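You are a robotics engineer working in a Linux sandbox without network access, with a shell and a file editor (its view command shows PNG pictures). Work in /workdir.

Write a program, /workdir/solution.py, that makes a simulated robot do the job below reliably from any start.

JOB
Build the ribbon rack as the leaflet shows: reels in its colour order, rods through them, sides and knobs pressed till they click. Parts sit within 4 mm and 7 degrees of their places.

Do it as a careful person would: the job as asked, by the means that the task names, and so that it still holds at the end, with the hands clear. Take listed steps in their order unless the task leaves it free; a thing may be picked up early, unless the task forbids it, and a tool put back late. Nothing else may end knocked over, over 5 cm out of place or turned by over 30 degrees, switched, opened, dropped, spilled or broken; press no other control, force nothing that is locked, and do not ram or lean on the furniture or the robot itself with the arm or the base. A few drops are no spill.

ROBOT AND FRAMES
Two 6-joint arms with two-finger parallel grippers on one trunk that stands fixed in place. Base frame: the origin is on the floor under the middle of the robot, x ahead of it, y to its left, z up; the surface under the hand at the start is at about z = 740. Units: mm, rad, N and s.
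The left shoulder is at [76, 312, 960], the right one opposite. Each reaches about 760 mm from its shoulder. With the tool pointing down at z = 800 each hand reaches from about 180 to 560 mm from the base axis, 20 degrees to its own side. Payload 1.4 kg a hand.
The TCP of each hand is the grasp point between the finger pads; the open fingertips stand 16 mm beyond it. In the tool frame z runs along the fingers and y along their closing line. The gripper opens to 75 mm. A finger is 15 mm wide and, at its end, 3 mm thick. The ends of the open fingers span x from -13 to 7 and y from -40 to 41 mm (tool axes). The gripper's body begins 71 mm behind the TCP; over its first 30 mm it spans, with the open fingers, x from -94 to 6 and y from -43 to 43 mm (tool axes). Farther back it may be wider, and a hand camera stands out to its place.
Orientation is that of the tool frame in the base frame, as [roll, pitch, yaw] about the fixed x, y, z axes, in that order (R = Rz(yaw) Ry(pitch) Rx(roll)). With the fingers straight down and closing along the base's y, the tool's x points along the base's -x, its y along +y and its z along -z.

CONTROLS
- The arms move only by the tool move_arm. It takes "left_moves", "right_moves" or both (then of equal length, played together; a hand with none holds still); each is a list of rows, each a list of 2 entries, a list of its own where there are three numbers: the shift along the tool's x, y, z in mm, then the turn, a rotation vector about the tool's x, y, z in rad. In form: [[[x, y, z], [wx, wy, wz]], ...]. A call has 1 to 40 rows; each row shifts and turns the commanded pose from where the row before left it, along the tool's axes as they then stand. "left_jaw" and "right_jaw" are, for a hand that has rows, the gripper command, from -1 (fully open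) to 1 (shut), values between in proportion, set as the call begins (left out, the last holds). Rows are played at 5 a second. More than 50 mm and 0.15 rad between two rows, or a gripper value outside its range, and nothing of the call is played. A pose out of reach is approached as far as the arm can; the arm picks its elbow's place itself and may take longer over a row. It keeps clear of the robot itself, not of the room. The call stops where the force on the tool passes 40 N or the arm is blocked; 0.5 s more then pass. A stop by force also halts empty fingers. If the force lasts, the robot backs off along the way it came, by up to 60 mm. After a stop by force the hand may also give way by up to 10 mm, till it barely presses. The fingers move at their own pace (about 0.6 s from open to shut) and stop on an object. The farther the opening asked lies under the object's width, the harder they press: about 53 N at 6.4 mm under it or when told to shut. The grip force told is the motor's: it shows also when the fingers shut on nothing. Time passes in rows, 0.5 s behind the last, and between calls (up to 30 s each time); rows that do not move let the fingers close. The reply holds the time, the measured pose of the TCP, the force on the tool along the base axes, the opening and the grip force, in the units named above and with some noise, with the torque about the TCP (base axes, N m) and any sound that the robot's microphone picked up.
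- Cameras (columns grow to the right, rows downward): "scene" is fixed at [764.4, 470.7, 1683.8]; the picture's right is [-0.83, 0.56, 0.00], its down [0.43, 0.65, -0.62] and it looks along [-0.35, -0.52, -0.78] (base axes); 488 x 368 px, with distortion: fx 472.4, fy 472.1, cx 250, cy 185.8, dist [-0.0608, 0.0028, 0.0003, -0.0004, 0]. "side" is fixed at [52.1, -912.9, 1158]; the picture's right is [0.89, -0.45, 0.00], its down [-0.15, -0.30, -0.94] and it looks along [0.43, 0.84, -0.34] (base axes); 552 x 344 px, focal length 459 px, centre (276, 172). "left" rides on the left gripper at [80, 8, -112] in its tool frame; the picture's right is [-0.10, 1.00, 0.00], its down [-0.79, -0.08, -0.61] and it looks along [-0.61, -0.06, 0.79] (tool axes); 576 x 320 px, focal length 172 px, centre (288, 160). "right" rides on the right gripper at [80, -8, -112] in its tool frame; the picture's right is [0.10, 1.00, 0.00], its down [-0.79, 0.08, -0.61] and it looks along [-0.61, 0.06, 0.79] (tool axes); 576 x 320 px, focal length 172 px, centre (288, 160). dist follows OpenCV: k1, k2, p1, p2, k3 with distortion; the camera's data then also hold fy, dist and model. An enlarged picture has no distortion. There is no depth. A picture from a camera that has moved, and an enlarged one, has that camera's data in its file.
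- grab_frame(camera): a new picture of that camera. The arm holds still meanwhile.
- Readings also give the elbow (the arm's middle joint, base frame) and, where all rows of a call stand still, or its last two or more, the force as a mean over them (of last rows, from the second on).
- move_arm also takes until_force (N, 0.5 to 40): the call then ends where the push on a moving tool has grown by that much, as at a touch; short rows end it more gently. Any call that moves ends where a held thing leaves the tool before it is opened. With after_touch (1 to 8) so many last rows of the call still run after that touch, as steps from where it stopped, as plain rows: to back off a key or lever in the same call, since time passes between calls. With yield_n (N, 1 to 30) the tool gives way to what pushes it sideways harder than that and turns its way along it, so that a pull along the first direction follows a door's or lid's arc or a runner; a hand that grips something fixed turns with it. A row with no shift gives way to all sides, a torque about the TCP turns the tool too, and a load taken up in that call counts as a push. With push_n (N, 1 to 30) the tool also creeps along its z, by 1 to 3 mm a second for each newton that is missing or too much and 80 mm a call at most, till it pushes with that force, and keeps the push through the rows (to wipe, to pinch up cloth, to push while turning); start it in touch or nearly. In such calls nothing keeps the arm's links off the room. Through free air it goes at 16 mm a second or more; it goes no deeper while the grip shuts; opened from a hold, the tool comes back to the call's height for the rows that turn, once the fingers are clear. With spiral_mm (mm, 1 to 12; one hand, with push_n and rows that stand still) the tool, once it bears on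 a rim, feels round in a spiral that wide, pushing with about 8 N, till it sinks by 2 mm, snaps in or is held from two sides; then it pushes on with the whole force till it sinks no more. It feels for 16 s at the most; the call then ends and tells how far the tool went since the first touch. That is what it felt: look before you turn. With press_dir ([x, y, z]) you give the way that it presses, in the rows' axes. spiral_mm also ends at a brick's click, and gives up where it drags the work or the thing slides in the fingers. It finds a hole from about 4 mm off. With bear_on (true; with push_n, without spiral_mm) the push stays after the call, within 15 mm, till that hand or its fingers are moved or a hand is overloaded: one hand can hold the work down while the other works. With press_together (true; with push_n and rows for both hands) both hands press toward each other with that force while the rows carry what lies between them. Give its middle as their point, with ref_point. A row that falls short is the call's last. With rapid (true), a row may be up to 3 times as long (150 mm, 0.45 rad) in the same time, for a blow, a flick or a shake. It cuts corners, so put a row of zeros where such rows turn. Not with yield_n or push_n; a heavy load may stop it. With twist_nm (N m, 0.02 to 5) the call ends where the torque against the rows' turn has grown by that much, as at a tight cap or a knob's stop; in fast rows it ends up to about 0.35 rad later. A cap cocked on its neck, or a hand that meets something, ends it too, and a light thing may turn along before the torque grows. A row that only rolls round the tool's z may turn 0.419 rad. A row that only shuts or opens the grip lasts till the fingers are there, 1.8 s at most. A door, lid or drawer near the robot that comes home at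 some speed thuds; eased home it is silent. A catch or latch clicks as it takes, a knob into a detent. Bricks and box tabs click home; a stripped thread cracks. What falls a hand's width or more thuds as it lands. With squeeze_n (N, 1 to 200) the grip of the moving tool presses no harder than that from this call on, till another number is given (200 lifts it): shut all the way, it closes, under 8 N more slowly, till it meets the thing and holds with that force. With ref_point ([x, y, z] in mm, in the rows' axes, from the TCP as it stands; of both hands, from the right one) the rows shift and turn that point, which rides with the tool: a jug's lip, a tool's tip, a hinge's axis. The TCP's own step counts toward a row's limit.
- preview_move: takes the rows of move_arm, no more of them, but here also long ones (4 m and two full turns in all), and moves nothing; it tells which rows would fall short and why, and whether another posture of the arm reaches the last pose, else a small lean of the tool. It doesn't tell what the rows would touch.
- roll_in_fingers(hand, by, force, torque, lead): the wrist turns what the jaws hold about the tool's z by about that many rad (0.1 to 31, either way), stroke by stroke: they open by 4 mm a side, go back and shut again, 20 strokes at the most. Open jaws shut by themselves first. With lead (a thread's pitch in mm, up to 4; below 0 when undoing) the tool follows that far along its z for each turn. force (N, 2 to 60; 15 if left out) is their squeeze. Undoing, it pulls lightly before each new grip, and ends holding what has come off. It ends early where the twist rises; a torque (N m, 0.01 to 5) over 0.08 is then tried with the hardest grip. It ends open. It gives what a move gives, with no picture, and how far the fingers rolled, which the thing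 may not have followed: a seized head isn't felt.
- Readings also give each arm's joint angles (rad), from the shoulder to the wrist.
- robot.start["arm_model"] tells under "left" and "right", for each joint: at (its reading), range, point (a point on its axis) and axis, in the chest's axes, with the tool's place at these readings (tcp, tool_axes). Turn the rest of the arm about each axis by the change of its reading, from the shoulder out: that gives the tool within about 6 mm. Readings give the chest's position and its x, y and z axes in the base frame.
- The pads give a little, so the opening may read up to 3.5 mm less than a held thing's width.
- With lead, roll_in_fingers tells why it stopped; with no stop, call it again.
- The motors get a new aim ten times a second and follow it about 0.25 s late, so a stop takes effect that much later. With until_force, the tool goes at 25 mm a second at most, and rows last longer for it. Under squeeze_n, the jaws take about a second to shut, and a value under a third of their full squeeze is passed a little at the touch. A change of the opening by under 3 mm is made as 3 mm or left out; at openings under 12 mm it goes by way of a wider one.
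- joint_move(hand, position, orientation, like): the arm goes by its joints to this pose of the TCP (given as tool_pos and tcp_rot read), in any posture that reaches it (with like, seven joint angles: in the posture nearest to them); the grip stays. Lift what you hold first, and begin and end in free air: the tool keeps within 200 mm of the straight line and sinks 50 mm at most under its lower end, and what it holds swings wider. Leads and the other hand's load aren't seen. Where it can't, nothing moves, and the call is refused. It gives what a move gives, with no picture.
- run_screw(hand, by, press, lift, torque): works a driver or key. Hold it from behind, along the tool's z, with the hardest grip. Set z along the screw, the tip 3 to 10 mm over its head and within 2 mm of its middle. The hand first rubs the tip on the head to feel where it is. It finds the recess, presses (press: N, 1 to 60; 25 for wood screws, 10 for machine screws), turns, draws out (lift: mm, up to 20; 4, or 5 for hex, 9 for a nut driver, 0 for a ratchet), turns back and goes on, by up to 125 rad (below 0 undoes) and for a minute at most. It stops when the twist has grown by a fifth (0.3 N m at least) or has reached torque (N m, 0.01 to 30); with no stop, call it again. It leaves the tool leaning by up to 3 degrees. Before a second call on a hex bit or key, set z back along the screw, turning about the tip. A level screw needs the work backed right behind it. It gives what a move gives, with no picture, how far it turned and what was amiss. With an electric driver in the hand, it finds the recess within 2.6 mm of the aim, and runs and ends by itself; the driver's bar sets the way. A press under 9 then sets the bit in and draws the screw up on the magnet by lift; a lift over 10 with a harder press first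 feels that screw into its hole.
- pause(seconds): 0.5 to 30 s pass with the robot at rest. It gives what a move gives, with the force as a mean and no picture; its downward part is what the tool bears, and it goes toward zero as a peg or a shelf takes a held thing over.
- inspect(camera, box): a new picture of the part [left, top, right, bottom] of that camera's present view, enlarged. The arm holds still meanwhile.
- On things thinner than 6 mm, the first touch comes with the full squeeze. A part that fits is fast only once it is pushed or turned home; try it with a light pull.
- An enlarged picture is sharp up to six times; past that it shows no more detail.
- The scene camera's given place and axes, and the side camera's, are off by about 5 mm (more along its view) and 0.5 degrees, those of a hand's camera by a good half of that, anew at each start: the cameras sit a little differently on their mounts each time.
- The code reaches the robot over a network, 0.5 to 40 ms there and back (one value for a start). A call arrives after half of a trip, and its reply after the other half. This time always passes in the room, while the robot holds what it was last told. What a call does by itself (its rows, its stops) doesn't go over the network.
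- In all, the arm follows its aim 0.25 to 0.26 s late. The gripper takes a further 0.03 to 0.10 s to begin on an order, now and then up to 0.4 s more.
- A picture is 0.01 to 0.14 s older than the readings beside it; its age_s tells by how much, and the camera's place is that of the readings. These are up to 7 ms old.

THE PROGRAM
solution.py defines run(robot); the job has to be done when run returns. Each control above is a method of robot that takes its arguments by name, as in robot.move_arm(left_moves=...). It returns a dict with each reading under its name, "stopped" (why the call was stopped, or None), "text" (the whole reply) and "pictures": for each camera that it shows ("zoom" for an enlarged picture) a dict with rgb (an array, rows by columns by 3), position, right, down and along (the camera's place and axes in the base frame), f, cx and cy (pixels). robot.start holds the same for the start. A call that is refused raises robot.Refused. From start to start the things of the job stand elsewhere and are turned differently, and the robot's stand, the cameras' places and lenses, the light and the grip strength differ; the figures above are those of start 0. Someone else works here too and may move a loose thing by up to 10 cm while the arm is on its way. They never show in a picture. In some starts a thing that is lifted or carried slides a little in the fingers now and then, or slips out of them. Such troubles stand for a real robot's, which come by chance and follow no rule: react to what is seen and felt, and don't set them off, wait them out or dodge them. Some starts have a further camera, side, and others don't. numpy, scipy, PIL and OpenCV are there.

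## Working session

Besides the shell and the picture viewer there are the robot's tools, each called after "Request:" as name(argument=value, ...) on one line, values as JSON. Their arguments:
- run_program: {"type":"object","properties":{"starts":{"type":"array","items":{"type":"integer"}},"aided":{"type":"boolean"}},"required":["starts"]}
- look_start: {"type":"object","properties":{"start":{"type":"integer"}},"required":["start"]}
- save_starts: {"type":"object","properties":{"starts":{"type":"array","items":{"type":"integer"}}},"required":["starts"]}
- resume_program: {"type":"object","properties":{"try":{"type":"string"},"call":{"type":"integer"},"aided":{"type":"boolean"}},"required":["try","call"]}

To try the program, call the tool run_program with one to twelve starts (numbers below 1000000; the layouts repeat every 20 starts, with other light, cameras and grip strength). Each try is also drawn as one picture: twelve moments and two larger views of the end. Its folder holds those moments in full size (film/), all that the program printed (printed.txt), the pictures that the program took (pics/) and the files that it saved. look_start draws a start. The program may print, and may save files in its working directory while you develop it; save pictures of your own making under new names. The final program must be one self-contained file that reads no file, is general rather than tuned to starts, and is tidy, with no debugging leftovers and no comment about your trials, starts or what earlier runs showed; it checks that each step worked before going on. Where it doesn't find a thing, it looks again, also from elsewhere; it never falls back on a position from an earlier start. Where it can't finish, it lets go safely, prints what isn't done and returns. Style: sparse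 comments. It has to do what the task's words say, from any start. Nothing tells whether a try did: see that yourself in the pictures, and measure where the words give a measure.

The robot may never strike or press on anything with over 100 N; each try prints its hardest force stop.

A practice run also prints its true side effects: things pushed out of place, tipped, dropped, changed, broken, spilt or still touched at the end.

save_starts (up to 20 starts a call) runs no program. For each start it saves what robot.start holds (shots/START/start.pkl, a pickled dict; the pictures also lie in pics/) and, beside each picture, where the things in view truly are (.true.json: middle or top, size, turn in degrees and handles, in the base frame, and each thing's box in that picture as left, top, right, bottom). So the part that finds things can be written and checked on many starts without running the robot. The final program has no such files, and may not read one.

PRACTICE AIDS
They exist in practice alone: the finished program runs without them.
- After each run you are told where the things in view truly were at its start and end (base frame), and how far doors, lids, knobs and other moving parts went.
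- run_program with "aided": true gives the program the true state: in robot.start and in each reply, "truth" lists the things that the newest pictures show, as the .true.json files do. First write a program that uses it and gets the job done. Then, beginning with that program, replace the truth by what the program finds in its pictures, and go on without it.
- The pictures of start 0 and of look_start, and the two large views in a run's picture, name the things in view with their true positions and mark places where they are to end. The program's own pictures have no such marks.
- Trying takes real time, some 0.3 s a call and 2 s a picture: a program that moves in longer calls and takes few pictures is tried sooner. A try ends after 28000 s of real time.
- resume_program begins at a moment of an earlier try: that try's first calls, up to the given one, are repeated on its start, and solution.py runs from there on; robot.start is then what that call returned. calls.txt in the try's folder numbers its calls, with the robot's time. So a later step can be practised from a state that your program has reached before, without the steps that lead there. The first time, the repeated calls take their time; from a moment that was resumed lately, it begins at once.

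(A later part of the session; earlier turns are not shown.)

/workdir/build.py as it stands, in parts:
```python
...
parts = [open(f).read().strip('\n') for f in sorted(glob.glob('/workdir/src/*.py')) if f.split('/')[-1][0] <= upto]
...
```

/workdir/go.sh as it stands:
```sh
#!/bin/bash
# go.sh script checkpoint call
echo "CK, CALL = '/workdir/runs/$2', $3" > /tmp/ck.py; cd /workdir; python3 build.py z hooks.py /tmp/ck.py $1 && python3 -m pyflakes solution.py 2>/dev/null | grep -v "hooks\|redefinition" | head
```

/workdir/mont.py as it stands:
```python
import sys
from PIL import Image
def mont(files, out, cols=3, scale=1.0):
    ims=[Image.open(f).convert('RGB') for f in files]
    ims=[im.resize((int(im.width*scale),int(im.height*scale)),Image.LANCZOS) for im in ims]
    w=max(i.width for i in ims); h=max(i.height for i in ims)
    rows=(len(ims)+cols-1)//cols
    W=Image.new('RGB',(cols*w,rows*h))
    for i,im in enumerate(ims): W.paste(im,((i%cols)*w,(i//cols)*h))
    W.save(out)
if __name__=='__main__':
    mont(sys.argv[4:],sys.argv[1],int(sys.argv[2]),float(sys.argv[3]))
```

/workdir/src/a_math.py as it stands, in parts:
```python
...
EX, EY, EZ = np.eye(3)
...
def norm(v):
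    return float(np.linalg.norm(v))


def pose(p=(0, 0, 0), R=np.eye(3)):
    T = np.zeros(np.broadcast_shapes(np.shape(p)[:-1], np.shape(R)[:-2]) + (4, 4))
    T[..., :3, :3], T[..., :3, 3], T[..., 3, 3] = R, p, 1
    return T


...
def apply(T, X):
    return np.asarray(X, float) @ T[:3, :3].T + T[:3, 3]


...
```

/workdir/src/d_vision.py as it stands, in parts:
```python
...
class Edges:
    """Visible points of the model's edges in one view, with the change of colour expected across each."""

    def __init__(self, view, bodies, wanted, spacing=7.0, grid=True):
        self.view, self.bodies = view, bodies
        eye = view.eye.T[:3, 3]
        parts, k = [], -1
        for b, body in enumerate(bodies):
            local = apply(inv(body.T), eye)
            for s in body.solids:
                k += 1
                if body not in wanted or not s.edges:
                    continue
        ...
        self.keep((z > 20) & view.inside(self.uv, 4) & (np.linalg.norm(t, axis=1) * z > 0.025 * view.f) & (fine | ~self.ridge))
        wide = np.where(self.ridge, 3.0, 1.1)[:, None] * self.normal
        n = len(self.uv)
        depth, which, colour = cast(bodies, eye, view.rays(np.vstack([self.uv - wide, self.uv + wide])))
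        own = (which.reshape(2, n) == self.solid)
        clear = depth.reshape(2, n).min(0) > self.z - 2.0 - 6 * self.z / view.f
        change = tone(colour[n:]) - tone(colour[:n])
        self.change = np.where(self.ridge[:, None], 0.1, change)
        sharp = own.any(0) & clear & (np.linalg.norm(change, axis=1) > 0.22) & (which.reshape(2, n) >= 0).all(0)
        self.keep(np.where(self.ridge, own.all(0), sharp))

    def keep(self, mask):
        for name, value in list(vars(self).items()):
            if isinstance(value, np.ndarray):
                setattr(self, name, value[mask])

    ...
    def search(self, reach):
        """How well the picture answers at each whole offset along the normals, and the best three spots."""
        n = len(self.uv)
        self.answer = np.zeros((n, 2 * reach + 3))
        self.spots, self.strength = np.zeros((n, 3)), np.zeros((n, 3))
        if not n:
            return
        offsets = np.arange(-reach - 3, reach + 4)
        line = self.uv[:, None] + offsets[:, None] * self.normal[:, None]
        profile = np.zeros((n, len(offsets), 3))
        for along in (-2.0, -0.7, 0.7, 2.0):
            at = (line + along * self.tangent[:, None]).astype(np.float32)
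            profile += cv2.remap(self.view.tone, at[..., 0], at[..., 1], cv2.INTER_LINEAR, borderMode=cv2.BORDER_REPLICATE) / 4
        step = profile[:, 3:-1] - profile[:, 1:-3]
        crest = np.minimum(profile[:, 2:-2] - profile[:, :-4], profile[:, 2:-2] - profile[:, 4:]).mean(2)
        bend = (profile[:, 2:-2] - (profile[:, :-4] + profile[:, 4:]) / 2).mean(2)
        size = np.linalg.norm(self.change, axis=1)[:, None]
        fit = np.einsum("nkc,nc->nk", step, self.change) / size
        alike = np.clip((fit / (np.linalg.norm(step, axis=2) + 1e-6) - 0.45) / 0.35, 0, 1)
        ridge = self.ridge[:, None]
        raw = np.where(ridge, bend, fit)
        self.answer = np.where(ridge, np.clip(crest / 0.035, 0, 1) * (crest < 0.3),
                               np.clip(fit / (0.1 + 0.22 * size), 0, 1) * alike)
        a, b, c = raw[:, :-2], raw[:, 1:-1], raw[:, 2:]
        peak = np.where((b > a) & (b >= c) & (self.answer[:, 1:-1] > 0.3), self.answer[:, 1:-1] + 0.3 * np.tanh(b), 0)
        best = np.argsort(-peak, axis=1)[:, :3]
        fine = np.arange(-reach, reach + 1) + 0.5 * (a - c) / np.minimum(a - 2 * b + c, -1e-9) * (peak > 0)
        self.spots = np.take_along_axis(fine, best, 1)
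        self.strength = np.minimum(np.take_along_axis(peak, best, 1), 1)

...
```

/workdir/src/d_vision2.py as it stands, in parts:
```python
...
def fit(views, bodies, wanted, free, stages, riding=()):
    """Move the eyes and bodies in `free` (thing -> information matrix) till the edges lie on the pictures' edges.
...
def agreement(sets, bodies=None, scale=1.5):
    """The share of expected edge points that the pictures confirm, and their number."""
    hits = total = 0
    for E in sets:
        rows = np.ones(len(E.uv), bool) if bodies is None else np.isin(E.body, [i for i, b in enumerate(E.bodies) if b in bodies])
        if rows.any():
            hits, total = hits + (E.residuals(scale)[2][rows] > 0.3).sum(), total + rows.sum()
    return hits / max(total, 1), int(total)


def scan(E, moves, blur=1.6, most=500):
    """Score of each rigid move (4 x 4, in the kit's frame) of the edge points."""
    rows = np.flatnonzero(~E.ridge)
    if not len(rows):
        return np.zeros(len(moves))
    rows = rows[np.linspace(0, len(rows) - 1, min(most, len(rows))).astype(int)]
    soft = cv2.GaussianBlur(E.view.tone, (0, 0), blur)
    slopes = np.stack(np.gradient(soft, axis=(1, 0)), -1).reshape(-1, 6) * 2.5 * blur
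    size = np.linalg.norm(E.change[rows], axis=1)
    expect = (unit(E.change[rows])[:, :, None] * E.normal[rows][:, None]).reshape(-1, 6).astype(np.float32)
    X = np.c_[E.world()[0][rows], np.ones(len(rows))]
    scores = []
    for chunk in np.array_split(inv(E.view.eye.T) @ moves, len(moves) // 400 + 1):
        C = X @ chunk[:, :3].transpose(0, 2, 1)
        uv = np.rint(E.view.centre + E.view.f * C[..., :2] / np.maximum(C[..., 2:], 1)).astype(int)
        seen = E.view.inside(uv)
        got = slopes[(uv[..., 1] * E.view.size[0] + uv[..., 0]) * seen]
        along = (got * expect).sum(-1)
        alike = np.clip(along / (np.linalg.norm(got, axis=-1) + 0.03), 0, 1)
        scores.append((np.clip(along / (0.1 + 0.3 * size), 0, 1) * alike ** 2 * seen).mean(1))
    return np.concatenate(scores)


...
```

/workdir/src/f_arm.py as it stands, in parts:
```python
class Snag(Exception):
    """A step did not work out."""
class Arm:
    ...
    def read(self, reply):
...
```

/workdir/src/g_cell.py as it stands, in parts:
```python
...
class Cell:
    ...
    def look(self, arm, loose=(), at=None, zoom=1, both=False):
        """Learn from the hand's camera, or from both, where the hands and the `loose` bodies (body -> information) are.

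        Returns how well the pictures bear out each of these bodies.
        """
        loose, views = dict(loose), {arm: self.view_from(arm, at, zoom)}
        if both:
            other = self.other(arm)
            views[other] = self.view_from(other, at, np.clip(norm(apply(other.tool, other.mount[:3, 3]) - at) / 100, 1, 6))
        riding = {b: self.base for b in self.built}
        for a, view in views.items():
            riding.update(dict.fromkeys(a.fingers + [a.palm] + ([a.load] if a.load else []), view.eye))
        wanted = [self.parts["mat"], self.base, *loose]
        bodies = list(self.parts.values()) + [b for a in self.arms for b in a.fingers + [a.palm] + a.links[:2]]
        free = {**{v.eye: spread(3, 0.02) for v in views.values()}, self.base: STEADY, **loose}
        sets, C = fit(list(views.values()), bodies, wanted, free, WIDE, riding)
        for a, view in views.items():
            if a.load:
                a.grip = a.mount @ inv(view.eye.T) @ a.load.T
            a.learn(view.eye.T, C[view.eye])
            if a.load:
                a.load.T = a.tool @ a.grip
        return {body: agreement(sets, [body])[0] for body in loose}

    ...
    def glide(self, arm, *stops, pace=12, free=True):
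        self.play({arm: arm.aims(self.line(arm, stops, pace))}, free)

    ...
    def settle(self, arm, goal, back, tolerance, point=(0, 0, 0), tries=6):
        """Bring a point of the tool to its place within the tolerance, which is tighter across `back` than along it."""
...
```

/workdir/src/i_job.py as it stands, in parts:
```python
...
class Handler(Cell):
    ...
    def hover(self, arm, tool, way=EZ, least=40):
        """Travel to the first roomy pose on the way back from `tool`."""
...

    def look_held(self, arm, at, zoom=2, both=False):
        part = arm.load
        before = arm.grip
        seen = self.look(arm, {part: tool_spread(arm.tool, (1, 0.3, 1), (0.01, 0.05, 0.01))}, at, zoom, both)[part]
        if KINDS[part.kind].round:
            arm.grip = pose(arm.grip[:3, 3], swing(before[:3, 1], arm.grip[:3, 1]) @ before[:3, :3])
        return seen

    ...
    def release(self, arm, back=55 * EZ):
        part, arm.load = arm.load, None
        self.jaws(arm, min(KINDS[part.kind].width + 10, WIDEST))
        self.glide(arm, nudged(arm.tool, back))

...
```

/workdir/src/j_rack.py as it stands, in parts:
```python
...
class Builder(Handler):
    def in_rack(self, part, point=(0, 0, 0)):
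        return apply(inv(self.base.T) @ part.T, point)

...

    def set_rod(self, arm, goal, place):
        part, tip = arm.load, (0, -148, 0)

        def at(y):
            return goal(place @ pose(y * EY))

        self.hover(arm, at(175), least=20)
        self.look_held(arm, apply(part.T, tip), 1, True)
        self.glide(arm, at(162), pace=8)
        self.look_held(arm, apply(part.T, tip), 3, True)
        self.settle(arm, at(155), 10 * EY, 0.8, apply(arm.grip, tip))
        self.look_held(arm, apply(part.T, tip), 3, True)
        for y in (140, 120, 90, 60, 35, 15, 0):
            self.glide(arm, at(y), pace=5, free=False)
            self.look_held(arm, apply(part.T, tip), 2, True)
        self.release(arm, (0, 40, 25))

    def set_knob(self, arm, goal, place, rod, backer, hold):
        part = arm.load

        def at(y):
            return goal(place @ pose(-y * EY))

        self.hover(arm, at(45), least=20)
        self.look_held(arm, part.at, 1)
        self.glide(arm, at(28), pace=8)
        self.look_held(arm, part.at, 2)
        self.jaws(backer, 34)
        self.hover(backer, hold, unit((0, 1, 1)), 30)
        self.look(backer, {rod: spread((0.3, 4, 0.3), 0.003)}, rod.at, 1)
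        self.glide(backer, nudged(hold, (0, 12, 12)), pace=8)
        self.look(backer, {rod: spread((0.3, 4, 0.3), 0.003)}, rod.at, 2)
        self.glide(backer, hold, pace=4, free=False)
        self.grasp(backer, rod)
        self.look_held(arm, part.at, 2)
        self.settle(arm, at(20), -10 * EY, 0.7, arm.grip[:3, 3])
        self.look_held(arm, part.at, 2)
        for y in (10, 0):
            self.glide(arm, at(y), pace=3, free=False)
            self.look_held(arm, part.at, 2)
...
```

```bash
cd /workdir && cut -c1-200 runs/019_start0/log.txt | sed -n '12,150p'
```

```text
  glide x1 miss [ 0.3 -0.1  1.6] [-0.3 -0.0 -0.1]
  look r p6 ag 0.64 d0.7 | right side 0.56 at [  1.7 -64.1  46.6] r [-2.7 -7.1 -0.2] slip -0.0
  glide x1 miss [-2.4 -3.9 -2.1] [-1.1  0.5 -0.1]
  look r p7 ag 0.67 d0.9 | right side 0.64 at [ -0.3 -60.6  37.4] r [-3.8 -6.6 -0.3] slip 0.1
  glide x1 miss [-1.7 -2.4 -2.2] [-0.6  0.7 -0.1]
  look r p8 ag 0.65 d0.7 | right side 0.67 at [ -0.9 -61.2  27.3] r [-3.2 -6.4 -0.4] slip -0.1
  glide x1 miss [3.7 1.3 0.9] [-0.5 -0.9 -0.0]
  look r p9 ag 0.64 d1.6 | right side 0.59 at [ -1.4 -61.4  30.0] r [-0.8 -7.7 -0.4] slip 0.2
  glide x1 miss [ 0.3 -0.7  0.6] [-0.1 -0.2 -0.2]
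  look r p10 ag 0.61 d0.7 | right side 0.60 at [  0.3 -61.8  19.3] r [-0.1 -0.6 -0.1] slip -0.4
  #271 press
    #272 move_arm heard: snap
    push right F [-9.4 -0.3 10.1] at [ -1.9 -61.5  70.8]
    push right F [-0.7  0.6  1.1] at [ -2.7 -61.8  71.2]
    push right F [-1.1  1.4 -0.2] at [ -2.6 -61.9  71.4]
  glide x1 miss [-0.3  0.2  0.4] [-0.0  0.2  0.0]
CHECKPOINT right side call 276
#277 pick left left rod
  look l p11 ag 0.78 d1.4 | left rod 0.87 at [-32.6 305.1  19.0] r [ -0.0 -90.0]
  glide x1 miss [-2.4  1.9 -3.6] [ 0.5  0.6 -0.1]
  look l p12 ag 0.64 d1.0 | left rod 0.80 at [-30.9 305.4  19.0] r [ -0.0 -89.1]
  settle x1 miss [-1.6  0.9 -0.6] [ 0.2  0.2 -0.2]
  glide x1 miss [-1.2  0.6 -0.9] [0.2 0.2 0.0]
  settle x1 miss [0.2 0.2 1.1] [-0.3  0.2  0.1]
  jaws l 20.5
  look l p13 ag 0.59 d0.2 | left rod 0.65 at [-31.4 305.9  19.0] r [ -0.0 -89.4]
  glide x1 miss [-0.3 -0.1 -1.3] [0.0 0.1 0.2]
look r p14 ag 0.85 d1.5
#289 set_rod left
  look l p15 ag 0.64 d1.8 | left rod 0.68 at [ 43.4 241.8  67.1] r [ 0.9 -0.2] tip [43.0 93.9 64.9] slip -0.0
  glide x1 miss [ 2.2 -2.7  1.3] [-0.3 -0.8 -0.2]
  look l p16 ag 0.62 d2.2 | left rod 0.67 at [ 47.9 227.8  45.8] r [ 0.3 -0.0] tip [48.3 79.8 45.2] slip 0.4
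  settle x4 miss [ 0.1  0.3 -1.5] [-0.3  0.1  0.1]
  look l p17 ag 0.61 d0.4 | left rod 0.67 at [ 44.8 221.3  43.7] r [-0.7 -0.6] tip [43.7 73.4 45.7] slip -0.6
  glide x1 miss [-2.4  8.0 -3.8] [0.9 0.6 0.4]
  look l p18 ag 0.58 d1.7 | left rod 0.55 at [ 44.3 215.6  41.1] r [0.0 0.4] tip [45.8 67.6 41.1] slip -1.2
  glide x1 miss [-0.5 20.9 -9.7] [4.1 1.0 2.4]
  look l p19 ag 0.53 d1.4 | left rod 0.35 at [ 43.6 210.7  34.1] r [1.7 2.5] tip [51.5 63.0 29.9] slip -2.9
  glide x1 miss [-0.7 24.6 -7.2] [3.5 1.9 3.3]
  look l p20 ag 0.40 d2.0 | left rod 0.28 at [ 45.9 183.3  36.7] r [3.8 2.9] tip [55.0 35.9 27.1] slip -0.1
  glide x1 miss [10.0 15.2 -1.9] [ 1.7 -0.5  3.1]
  SNAG the right hand does not know its way
Traceback (most recent call last):
  File "solution.py", line 1592, in run
    c.look(c.other(arm)); c.set_rod(arm, goal, place); done(part, place)
                          ~~~~~~~~~^^^^^^^^^^^^^^^^^^
  File "solution.py", line 1516, in <lambda>
    old = getattr(cls, name); setattr(cls, name, lambda self, *a, **k: fn(old, self, *a, **k))
                                                                       ~~^^^^^^^^^^^^^^^^^^^^
  File "solution.py", line 1538, in f
    try: return old(self, *a, **k)
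                ~~~^^^^^^^^^^^^^^^
  File "solution.py", line 1420, in set_rod
    self.look_held(arm, apply(part.T, tip), 2, True)
    ~~~~~~~~~~~~~~^^^^^^^^^^^^^^^^^^^^^^^^^^^^^^^^^^
  File "solution.py", line 1305, in look_held
    seen = self.look(arm, {part: tool_spread(arm.tool, (1, 0.3, 1), (0.01, 0.05, 0.01))}, at, zoom, both)[part]
           ~~~~~~~~~^^^^^^^^^^^^^^^^^^^^^^^^^^^^^^^^^^^^^^^^^^^^^^^^^^^^^^^^^^^^^^^^^^^^^^^^^^^^^^^^^^^^^
  File "solution.py", line 1516, in <lambda>
    old = getattr(cls, name); setattr(cls, name, lambda self, *a, **k: fn(old, self, *a, **k))
                                                                       ~~^^^^^^^^^^^^^^^^^^^^
  File "solution.py", line 1526, in h_look
    try: seen = old(self, arm, loose, *a, **k)
                ~~~^^^^^^^^^^^^^^^^^^^^^^^^^^^
  File "solution.py", line 899, in look
    views[other] = self.view_from(other, at, np.clip(norm(apply(other.tool, other.mount[:3, 3]) - at) / 100, 1, 6))
                   ~~~~~~~~~~~~~~^^^^^^^^^^^^^^^^^^^^^^^^^^^^^^^^^^^^^^^^^^^^^^^^^^^^^^^^^^^^^^^^^^^^^^^^^^^^^^^^^^
  File "solution.py", line 889, in view_from
    raise Snag(f"the {arm.name} hand does not know its way")
<run_path>.Snag: the right hand does not know its way
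```

```bash
cd /workdir; python3 mont.py v/a.png 2 0.7 runs/019_start0/ov/01{3,5,7,7b,8,8b}.jpg
```

```text
(no output)
```

View /workdir/v/a.png

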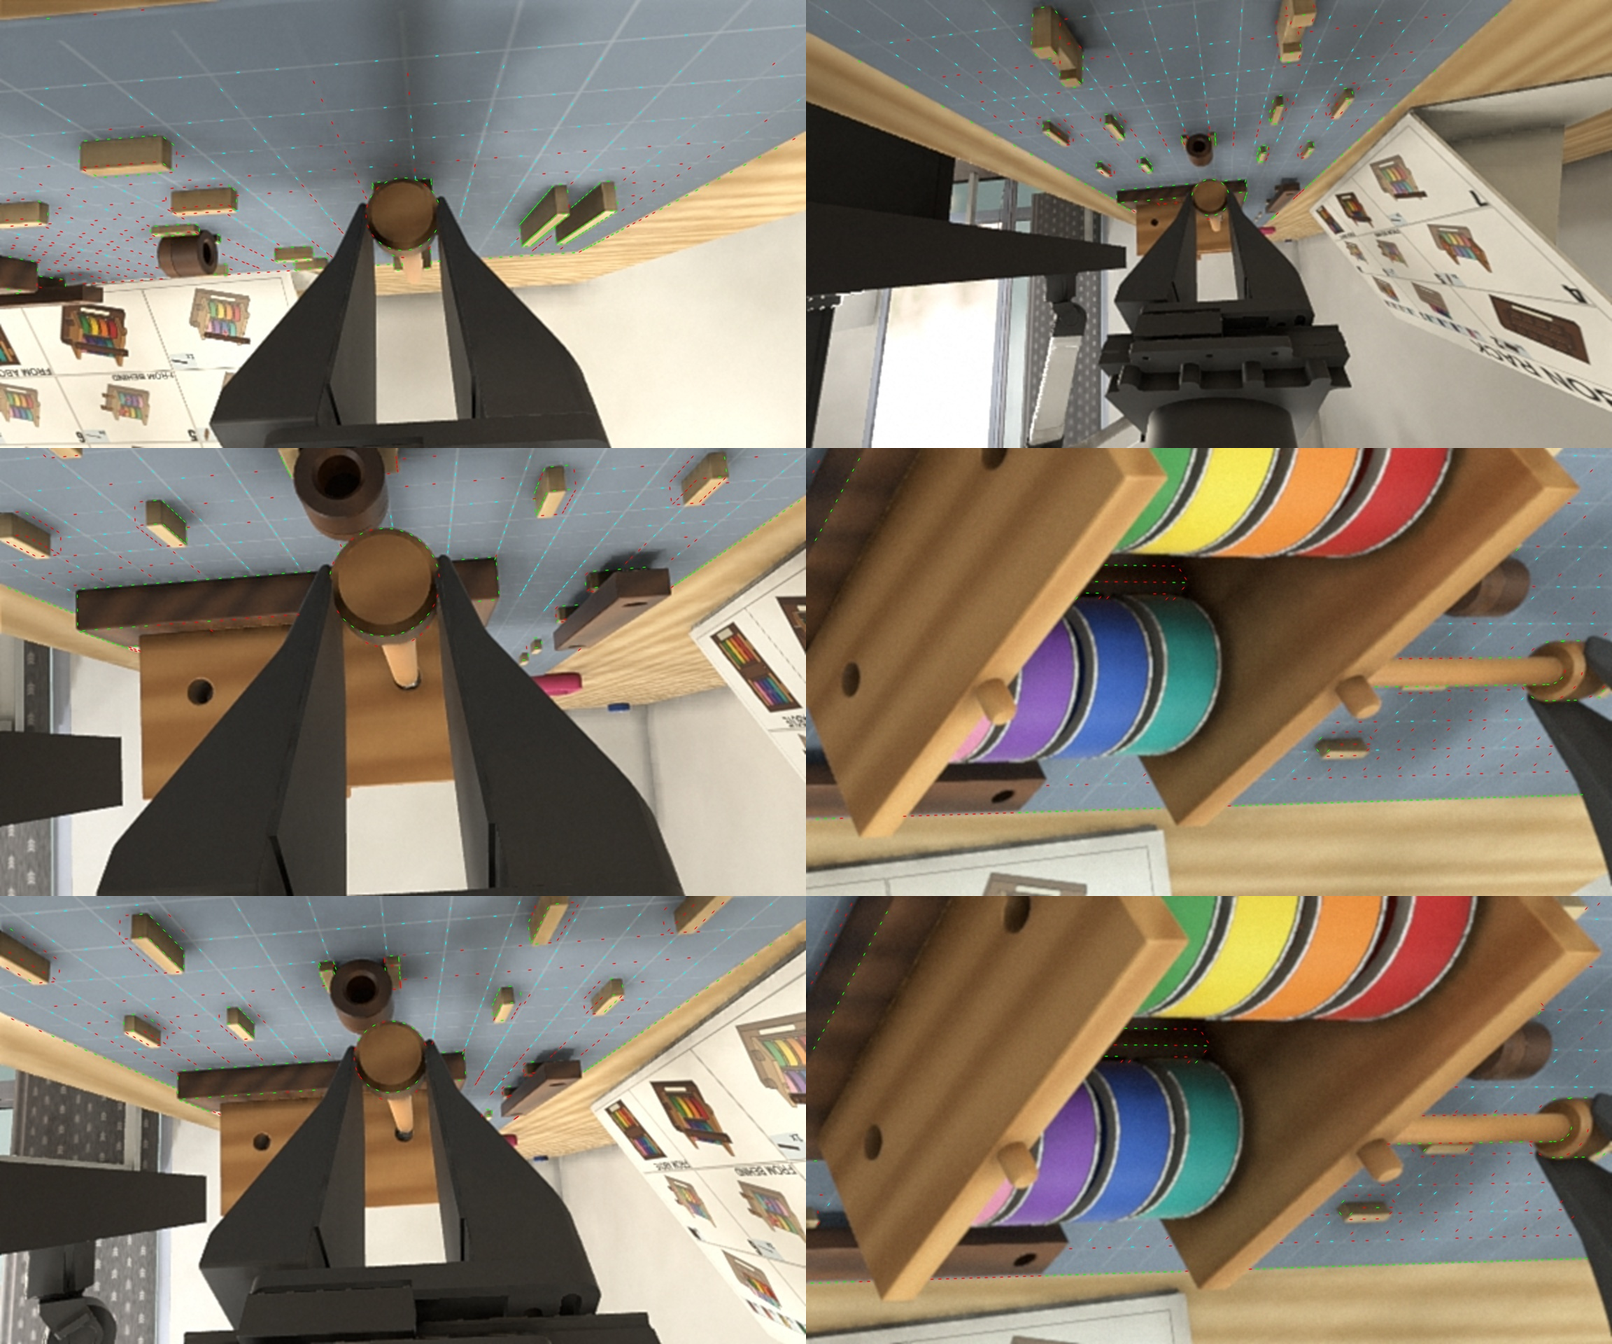

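```bash
cd /workdir && python3 - <<'E'
p='src/d_vision.py'; s=open(p).read()
s=s.replace('''        sharp = own.any(0) & clear & (np.linalg.norm(change, axis=1) > 0.22) & (which.reshape(2, n) >= 0).all(0)
        self.keep(np.where(self.ridge, own.all(0), sharp))
''','''        self.faint = ~self.ridge & (np.linalg.norm(change, axis=1) < 0.22)
        self.change[self.faint] = 0.25
        inner = self.faint & (np.abs(np.diff(np.minimum(depth, 1e5).reshape(2, n), axis=0)[0]) < 4 + 12 * self.z / view.f)
        outline = own.any(0) & clear & (which.reshape(2, n) >= 0).all(0)
        self.keep(np.where(self.ridge, own.all(0), outline & ~(inner | self.faint & own.all(0))))
''')
s=s.replace('''        fit = np.einsum("nkc,nc->nk", step, self.change) / size
''','''        fit = np.einsum("nkc,nc->nk", step, self.change) / size
        fit[self.faint] = np.abs(fit[self.faint])
''')
s=s.replace('''"""Visible points of the model's edges in one view, with the change of colour expected across each."""''','''"""Visible points of the model's edges in one view, with the change of colour expected across each.

    An edge is `faint` where like colours meet, so that only the light tells which side is the brighter.
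    """''')
open(p,'w').write(s)
p='src/d_vision2.py'; s=open(p).read()
s=s.replace('''        rows = np.ones(len(E.uv), bool) if bodies is None else np.isin(E.body, [i for i, b in enumerate(E.bodies) if b in bodies])
''','''        rows = ~E.faint & np.isin(E.body, [i for i, b in enumerate(E.bodies) if bodies is None or b in bodies])
''').replace("rows = np.flatnonzero(~E.ridge)","rows = np.flatnonzero(~E.ridge & ~E.faint)")
open(p,'w').write(s)
p='src/g_cell.py'; s=open(p).read()
s=s.replace('''wanted = [self.parts["mat"], self.base, *loose]''','''wanted = [self.parts["mat"], self.base, *(b for b in self.built if b.kind == "side"), *loose]''')
open(p,'w').write(s)
p='src/i_job.py'; s=open(p).read()
s=s.replace("def look_held(self, arm, at, zoom=2, both=False):","def look_held(self, arm, at, zoom=2, both=False, turns=(0.01, 0.05, 0.01)):").replace("(1, 0.3, 1), (0.01, 0.05, 0.01))","(1, 0.3, 1), turns)")
open(p,'w').write(s)
p='src/j_rack.py'; s=open(p).read()
a=s.index("    def set_rod"); b=s.index("    def set_knob")
s=s[:a]+'''    def set_rod(self, arm, goal, place):
        """Feed the rod in by steps too short to shove the rack, and stir its tip where it catches."""
        part, tip = arm.load, (0, -148, 0)

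        def at(y, aside=(0, 0)):
            return goal(place @ pose((aside[0], y, aside[1])))

        def left_to_go(zoom, **how):
            self.look_held(arm, apply(self.base.T, place[:3, 3]), zoom, True, **how)
            return self.in_rack(part)[1] - place[1, 3]

        self.hover(arm, at(175), least=20)
        left_to_go(1)
        self.glide(arm, at(162, (0, 1)), pace=8)
        for aside in STIR[:7] * 1.5 + (0, 1):
            left_to_go(3)
            self.settle(arm, at(153, aside), 8 * EY, 0.9, apply(arm.grip, tip), 3)
            left_to_go(3)
            self.glide(arm, at(151, aside), at(141, aside), pace=3, free=False)
            y = left_to_go(3)
            if y < 144.5:
                break
            self.glide(arm, at(158, aside), pace=5, free=False)
        else:
            raise Snag(f"the {part.name} does not find its hole")
        stalls = 0
        while y > 1.2:
            step = 9 if stalls or 20 < y < 34 else min(24, y - 30) if y > 34 else 20
            stir = [at(y + 1, STIR[stalls])] if stalls else []
            self.glide(arm, *stir, at(max(y - step, -3), STIR[stalls]), pace=5, free=False)
            y, before = left_to_go(2, turns=0.002), y
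            stalls = stalls + 1 if before - y < min(step, before) / 2 else 0
            if stalls == len(STIR) or stalls > 1 and y < 3:
                break
        if y > 3:
            raise Snag(f"the {part.name} sticks")
        self.release(arm, (0, 40, 25))

'''+s[b:]
s='''STIR = np.array([(0, 0), (0, 1), (1, 0), (-1, 0), (0, -1), (1, 1.5), (-1, 1.5), (1.5, -1.5), (-1.5, -1.5), (0, 2.5), (0, -2.5)])


'''+s
open(p,'w').write(s)
E
./go.sh x9.py 019_start0/ck_right_side.pkl 276
```

```text
(no output)
```

Request:
resume_program(try="019_start0", call=276, aided=true)

```text
start 0: the program ran to its end; ended at 610 s after 94 calls; force stops 0; side effects: rr rod0 is still touched; picture: runs/020_start0/film.png
truly, at the start (base frame, mm): rod middle [433.0, 165.0, 769.0], turned -90.0 degrees; rod middle [433.0, -445.0, 769.0], turned -90.0 degrees; red ribbon reel middle [513.0, -305.0, 777.0], turned 180.0 degrees; orange ribbon reel middle [353.0, 25.0, 777.0], turned 180.0 degrees; yellow ribbon reel middle [513.0, 95.0, 777.0], turned 180.0 degrees; green ribbon reel middle [353.0, -375.0, 777.0], turned 180.0 degrees; teal ribbon reel middle [513.0, 25.0, 777.0], turned 180.0 degrees; blue ribbon reel middle [513.0, -375.0, 777.0], turned 180.0 degrees; purple ribbon reel middle [353.0, -305.0, 777.0], turned 180.0 degrees; pink ribbon reel middle [353.0, 95.0, 777.0], turned 180.0 degrees; top rail middle [543.0, -140.0, 764.0], turned -90.0 degrees; rack side middle [433.0, 235.0, 798.0], turned -90.0 degrees; rod knob middle [433.0, 60.0, 761.0], turned 0.0 degrees; rack side middle [433.0, -515.0, 798.0], turned -90.0 degrees; rod knob middle [433.0, -340.0, 761.0], turned 0.0 degrees; rack base middle [394.0, -140.0, 763.0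], turned -90.0 degrees
truly, at the end (base frame, mm): rod middle [442.0, 16.0, 799.0], turned -179.0 degrees; rod middle [433.0, -445.0, 769.0], turned -90.0 degrees; red ribbon reel middle [353.0, -100.0, 796.0], turned -2.0 degrees; orange ribbon reel middle [353.0, -128.0, 796.0], turned 180.0 degrees; yellow ribbon reel middle [353.0, -155.0, 795.0], turned 180.0 degrees; green ribbon reel middle [353.0, -179.0, 796.0], turned 1.0 degrees; teal ribbon reel middle [443.0, -102.0, 795.0], turned -180.0 degrees; blue ribbon reel middle [444.0, -127.0, 796.0], turned 0.0 degrees; purple ribbon reel middle [444.0, -154.0, 796.0], turned 0.0 degrees; pink ribbon reel middle [444.0, -180.0, 796.0], turned 180.0 degrees; top rail middle [543.0, -140.0, 764.0], turned -90.0 degrees; rack side middle [398.0, -80.0, 803.0], turned -91.0 degrees; rod knob middle [433.0, 60.0, 761.0], turned 0.0 degrees; rack side middle [398.0, -202.0, 803.0], turned -90.0 degrees; rod knob middle [433.0, -340.0, 761.0], turned 0.0 degrees; ribbon rack board middle [433.0, -140.0, 754.0], turned -90.0 degrees
took 299 {'move_arm': 221, 'grab_frame': 1, 'inspect': 46} 609.9 370
```

```bash
cd /workdir && cut -c1-200 runs/020_start0/log.txt | sed -n '11,150p'
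```

```text
look r p4 ag 0.80 d1.7
#291 set_rod left
  look l p5 ag 0.67 d1.8 | left rod 0.70 at [ 48.6 240.4  67.8] r [ 2.2 -0.1] tip [48.1 92.5 62.1] slip 1.7
  glide x1 miss [ 1.7 -1.0  2.0] [-0.2 -0.8  0.0]
  look l p6 ag 0.66 d2.0 | left rod 0.68 at [ 48.0 228.9  47.9] r [0.0 0.4] tip [48.7 80.9 47.9] slip -0.0
  settle x3 miss [-0.0 -0.3  0.4] [-0.3 -0.2 -0.1]
  look l p7 ag 0.65 d0.4 | left rod 0.77 at [ 45.0 219.1  46.5] r [ 0.2 -0.2] tip [44.1 71.1 46.0] slip 0.4
  glide x1 miss [-2.7  6.1 -3.6] [0.8 0.7 0.3]
  look l p8 ag 0.64 d1.7 | left rod 0.68 at [ 43.3 215.1  41.8] r [0.8 0.6] tip [44.6 67.1 39.8] slip -0.4
  glide x1 miss [-2.5 -0.1 -3.5] [ 0.3  0.7 -0.1]
  look l p9 ag 0.63 d2.5 | left rod 0.46 at [ 40.9 222.4  43.8] r [-0.9 -0.2] tip [40.0 74.4 46.3] slip -1.1
  settle x3 miss [ 0.9 -1.9  0.8] [-0.4 -0.2  0.1]
  look l p10 ag 0.66 d0.8 | left rod 0.68 at [ 46.3 218.1  48.5] r [0.5 0.3] tip [46.8 70.1 47.4] slip 0.8
  glide x1 miss [-1.0  6.6 -2.1] [0.6 0.4 0.4]
  look l p11 ag 0.66 d1.2 | left rod 0.72 at [ 44.8 214.9  45.0] r [0.7 0.6] tip [46.2 66.9 43.4] slip -0.3
  glide x1 miss [-0.1 -0.0 -0.5] [0.1 0.0 0.2]
  look l p12 ag 0.65 d1.5 | left rod 0.63 at [ 44.2 222.9  47.6] r [-0.2  0.2] tip [44.3 74.9 48.1] slip -0.1
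  settle x3 miss [-0.3 -0.3 -1.3] [ 0.0 -0.0 -0.3]
  look l p13 ag 0.66 d0.6 | left rod 0.65 at [ 46.2 219.4  45.2] r [-0.4 -0.4] tip [44.9 71.4 46.3] slip -0.5
  glide x1 miss [-2.9  6.4 -2.7] [0.8 0.7 0.5]
  look l p14 ag 0.64 d1.3 | left rod 0.68 at [ 44.7 214.9  43.5] r [0.7 0.6] tip [46.1 66.9 41.7] slip -0.3
  glide x1 miss [-0.4 -1.2  1.4] [-0.0 -0.1  0.2]
  look l p15 ag 0.65 d1.4 | left rod 0.66 at [ 45.1 222.2  47.5] r [0.1 0.1] tip [45.1 74.2 47.5] slip 0.1
  settle x1 miss [-0.3 -0.8  0.2] [-0.1  0.1  0.2]
  look l p16 ag 0.65 d0.4 | left rod 0.74 at [ 43.8 218.8  46.5] r [-0.4  0.1] tip [43.8 70.8 47.6] slip -0.4
  glide x1 miss [-3.0  6.7 -2.5] [0.9 0.7 0.4]
  look l p17 ag 0.64 d1.0 | left rod 0.66 at [ 41.0 215.1  43.1] r [0.7 0.6] tip [42.3 67.1 41.3] slip -0.3
  glide x1 miss [ 2.3 -0.7  1.5] [-0.2 -0.3  0.2]
  look l p18 ag 0.65 d1.3 | left rod 0.63 at [ 45.2 222.4  48.4] r [-0.2  0.2] tip [45.7 74.4 48.9] slip 0.1
  settle x3 miss [-1.1 -1.6  1.1] [-0.3  0.2 -0.1]
  look l p19 ag 0.65 d0.2 | left rod 0.70 at [ 44.0 218.0  45.8] r [0.0 0.1] tip [44.1 70.0 45.9] slip 0.2
  glide x1 miss [-1.5  6.5 -2.3] [0.8 0.5 0.6]
  look l p20 ag 0.64 d1.1 | left rod 0.61 at [ 43.9 214.9  42.0] r [0.4 0.8] tip [46.1 66.9 41.1] slip -0.6
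  glide x1 miss [-0.2 -0.8  0.4] [-0.1  0.0  0.2]
  look l p21 ag 0.64 d1.0 | left rod 0.69 at [ 44.1 222.9  45.4] r [-0.2  0.1] tip [44.4 74.9 46.1] slip -0.1
  settle x3 miss [-1.5  0.6 -2.0] [0.1 0.0 0.1]
  look l p22 ag 0.65 d0.5 | left rod 0.63 at [ 45.6 219.8  46.8] r [-0.2  0.2] tip [46.0 71.8 47.5] slip -0.3
  glide x1 miss [ 0.8  6.6 -1.6] [ 0.9 -0.2  0.5]
  look l p23 ag 0.66 d0.9 | left rod 0.62 at [ 47.9 214.9  46.5] r [0.5 0.6] tip [49.6 67.0 45.2] slip -0.6
  glide x1 miss [ 1.7 -1.4  0.5] [-0.2 -0.5 -0.1]
  look l p24 ag 0.66 d0.8 | left rod 0.60 at [ 47.8 222.1  49.3] r [-0.3 -0.1] tip [47.5 74.1 50.3] slip -0.1
  settle x3 miss [-1.6  0.4 -0.6] [-0.1  0.1 -0.2]
  look l p25 ag 0.66 d0.3 | left rod 0.71 at [ 41.9 219.1  47.5] r [-0.1 -0.3] tip [41.1 71.1 47.9] slip -0.1
  glide x1 miss [-0.5  3.1 -0.8] [0.5 0.3 0.1]
  look l p26 ag 0.65 d0.6 | left rod 0.67 at [ 43.5 210.9  47.5] r [1.0 0.2] tip [44.2 62.9 45.1] slip 0.4
  glide x1 miss [-0.2 -1.2  0.3] [0.1 0.0 0.1]
  SNAG the left rod does not find its hole
Traceback (most recent call last):
  File "solution.py", line 1623, in run
    c.look(c.other(arm)); c.set_rod(arm, goal, place); done(part, place)
                          ~~~~~~~~~^^^^^^^^^^^^^^^^^^
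  File "solution.py", line 1547, in <lambda>
    old = getattr(cls, name); setattr(cls, name, lambda self, *a, **k: fn(old, self, *a, **k))
                                                                       ~~^^^^^^^^^^^^^^^^^^^^
  File "solution.py", line 1569, in f
    try: return old(self, *a, **k)
                ~~~^^^^^^^^^^^^^^^
  File "solution.py", line 1440, in set_rod
    raise Snag(f"the {part.name} does not find its hole")
<run_path>.Snag: the left rod does not find its hole
```

```bash
cd /workdir && ls runs/020_start0/pics | head -8 | tr '\n' ' '; python3 - <<'E'
import cv2, glob, numpy as np
a = cv2.imread('/workdir/runs/014_start0/ov/002.jpg')[400:560, 330:490]
b = cv2.imread('/workdir/runs/020_start0/ov/007.jpg')[270:390, 520:640]
c = cv2.imread('/workdir/runs/020_start0/ov/008.jpg')[270:390, 520:640]
d = cv2.imread('/workdir/runs/020_start0/ov/026.jpg')[270:390, 520:640]
e = cv2.imread('/workdir/runs/014_start0/ov/004.jpg')[150:250, 810:910]
cv2.imwrite('/workdir/v/a.png', np.hstack([cv2.resize(i, (360, 360), interpolation=cv2.INTER_CUBIC) for i in (a, b, c, d)]))
E
```

```text
324_left.json 324_left.png 326_zoom.json 326_zoom.png 333_zoom.json 333_zoom.png 335_right.json 335_right.png 
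```

View /workdir/v/a.png

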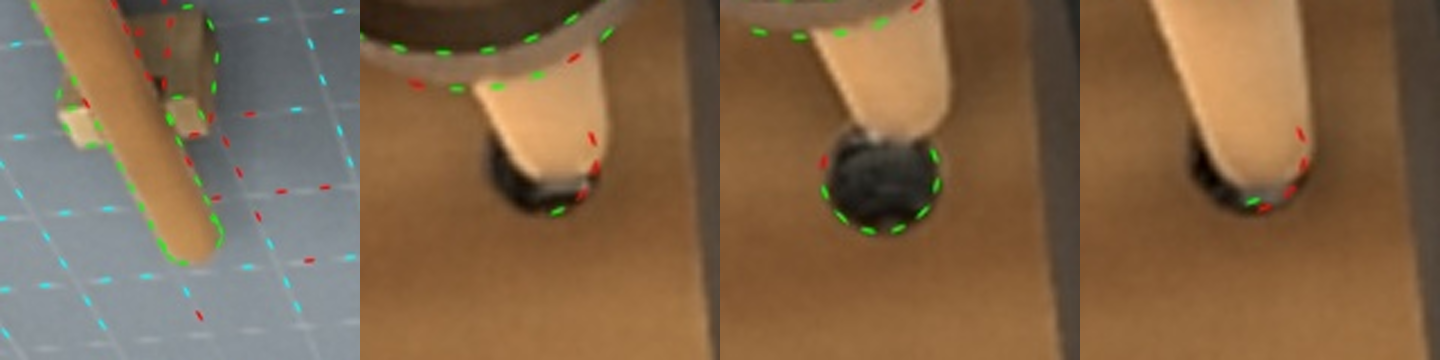

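```bash
cd /workdir; ls; wc -l src/*.py
```

```text
build.py
dev.py
devlib.py
eyes.pkl
eyes2.pkl
eyes6.pkl
go.sh
hooks.py
mont.py
pics
plot.py
rect.py
runs
shots
solution.py
src
start0
t1.py
t10.py
t11.py
t12.py
t13.py
t14.py
t15.py
t16.py
t2.py
t3.py
t4.py
t5.py
t6.py
t7.py
t8.py
t9.py
v
x1.py
x2.py
x3.py
x4.py
x5.py
x6.py
x7.py
x8.py
x9.py
   72 src/a_math.py
  107 src/b_shapes.py
   76 src/c_kit.py
   18 src/c_kit2.py
  178 src/d_vision.py
  100 src/d_vision2.py
   55 src/d_vision3.py
   58 src/e_chain.py
  141 src/f_arm.py
  257 src/g_cell.py
  148 src/h_plan.py
  107 src/i_job.py
  177 src/j_rack.py
 1494 total
```

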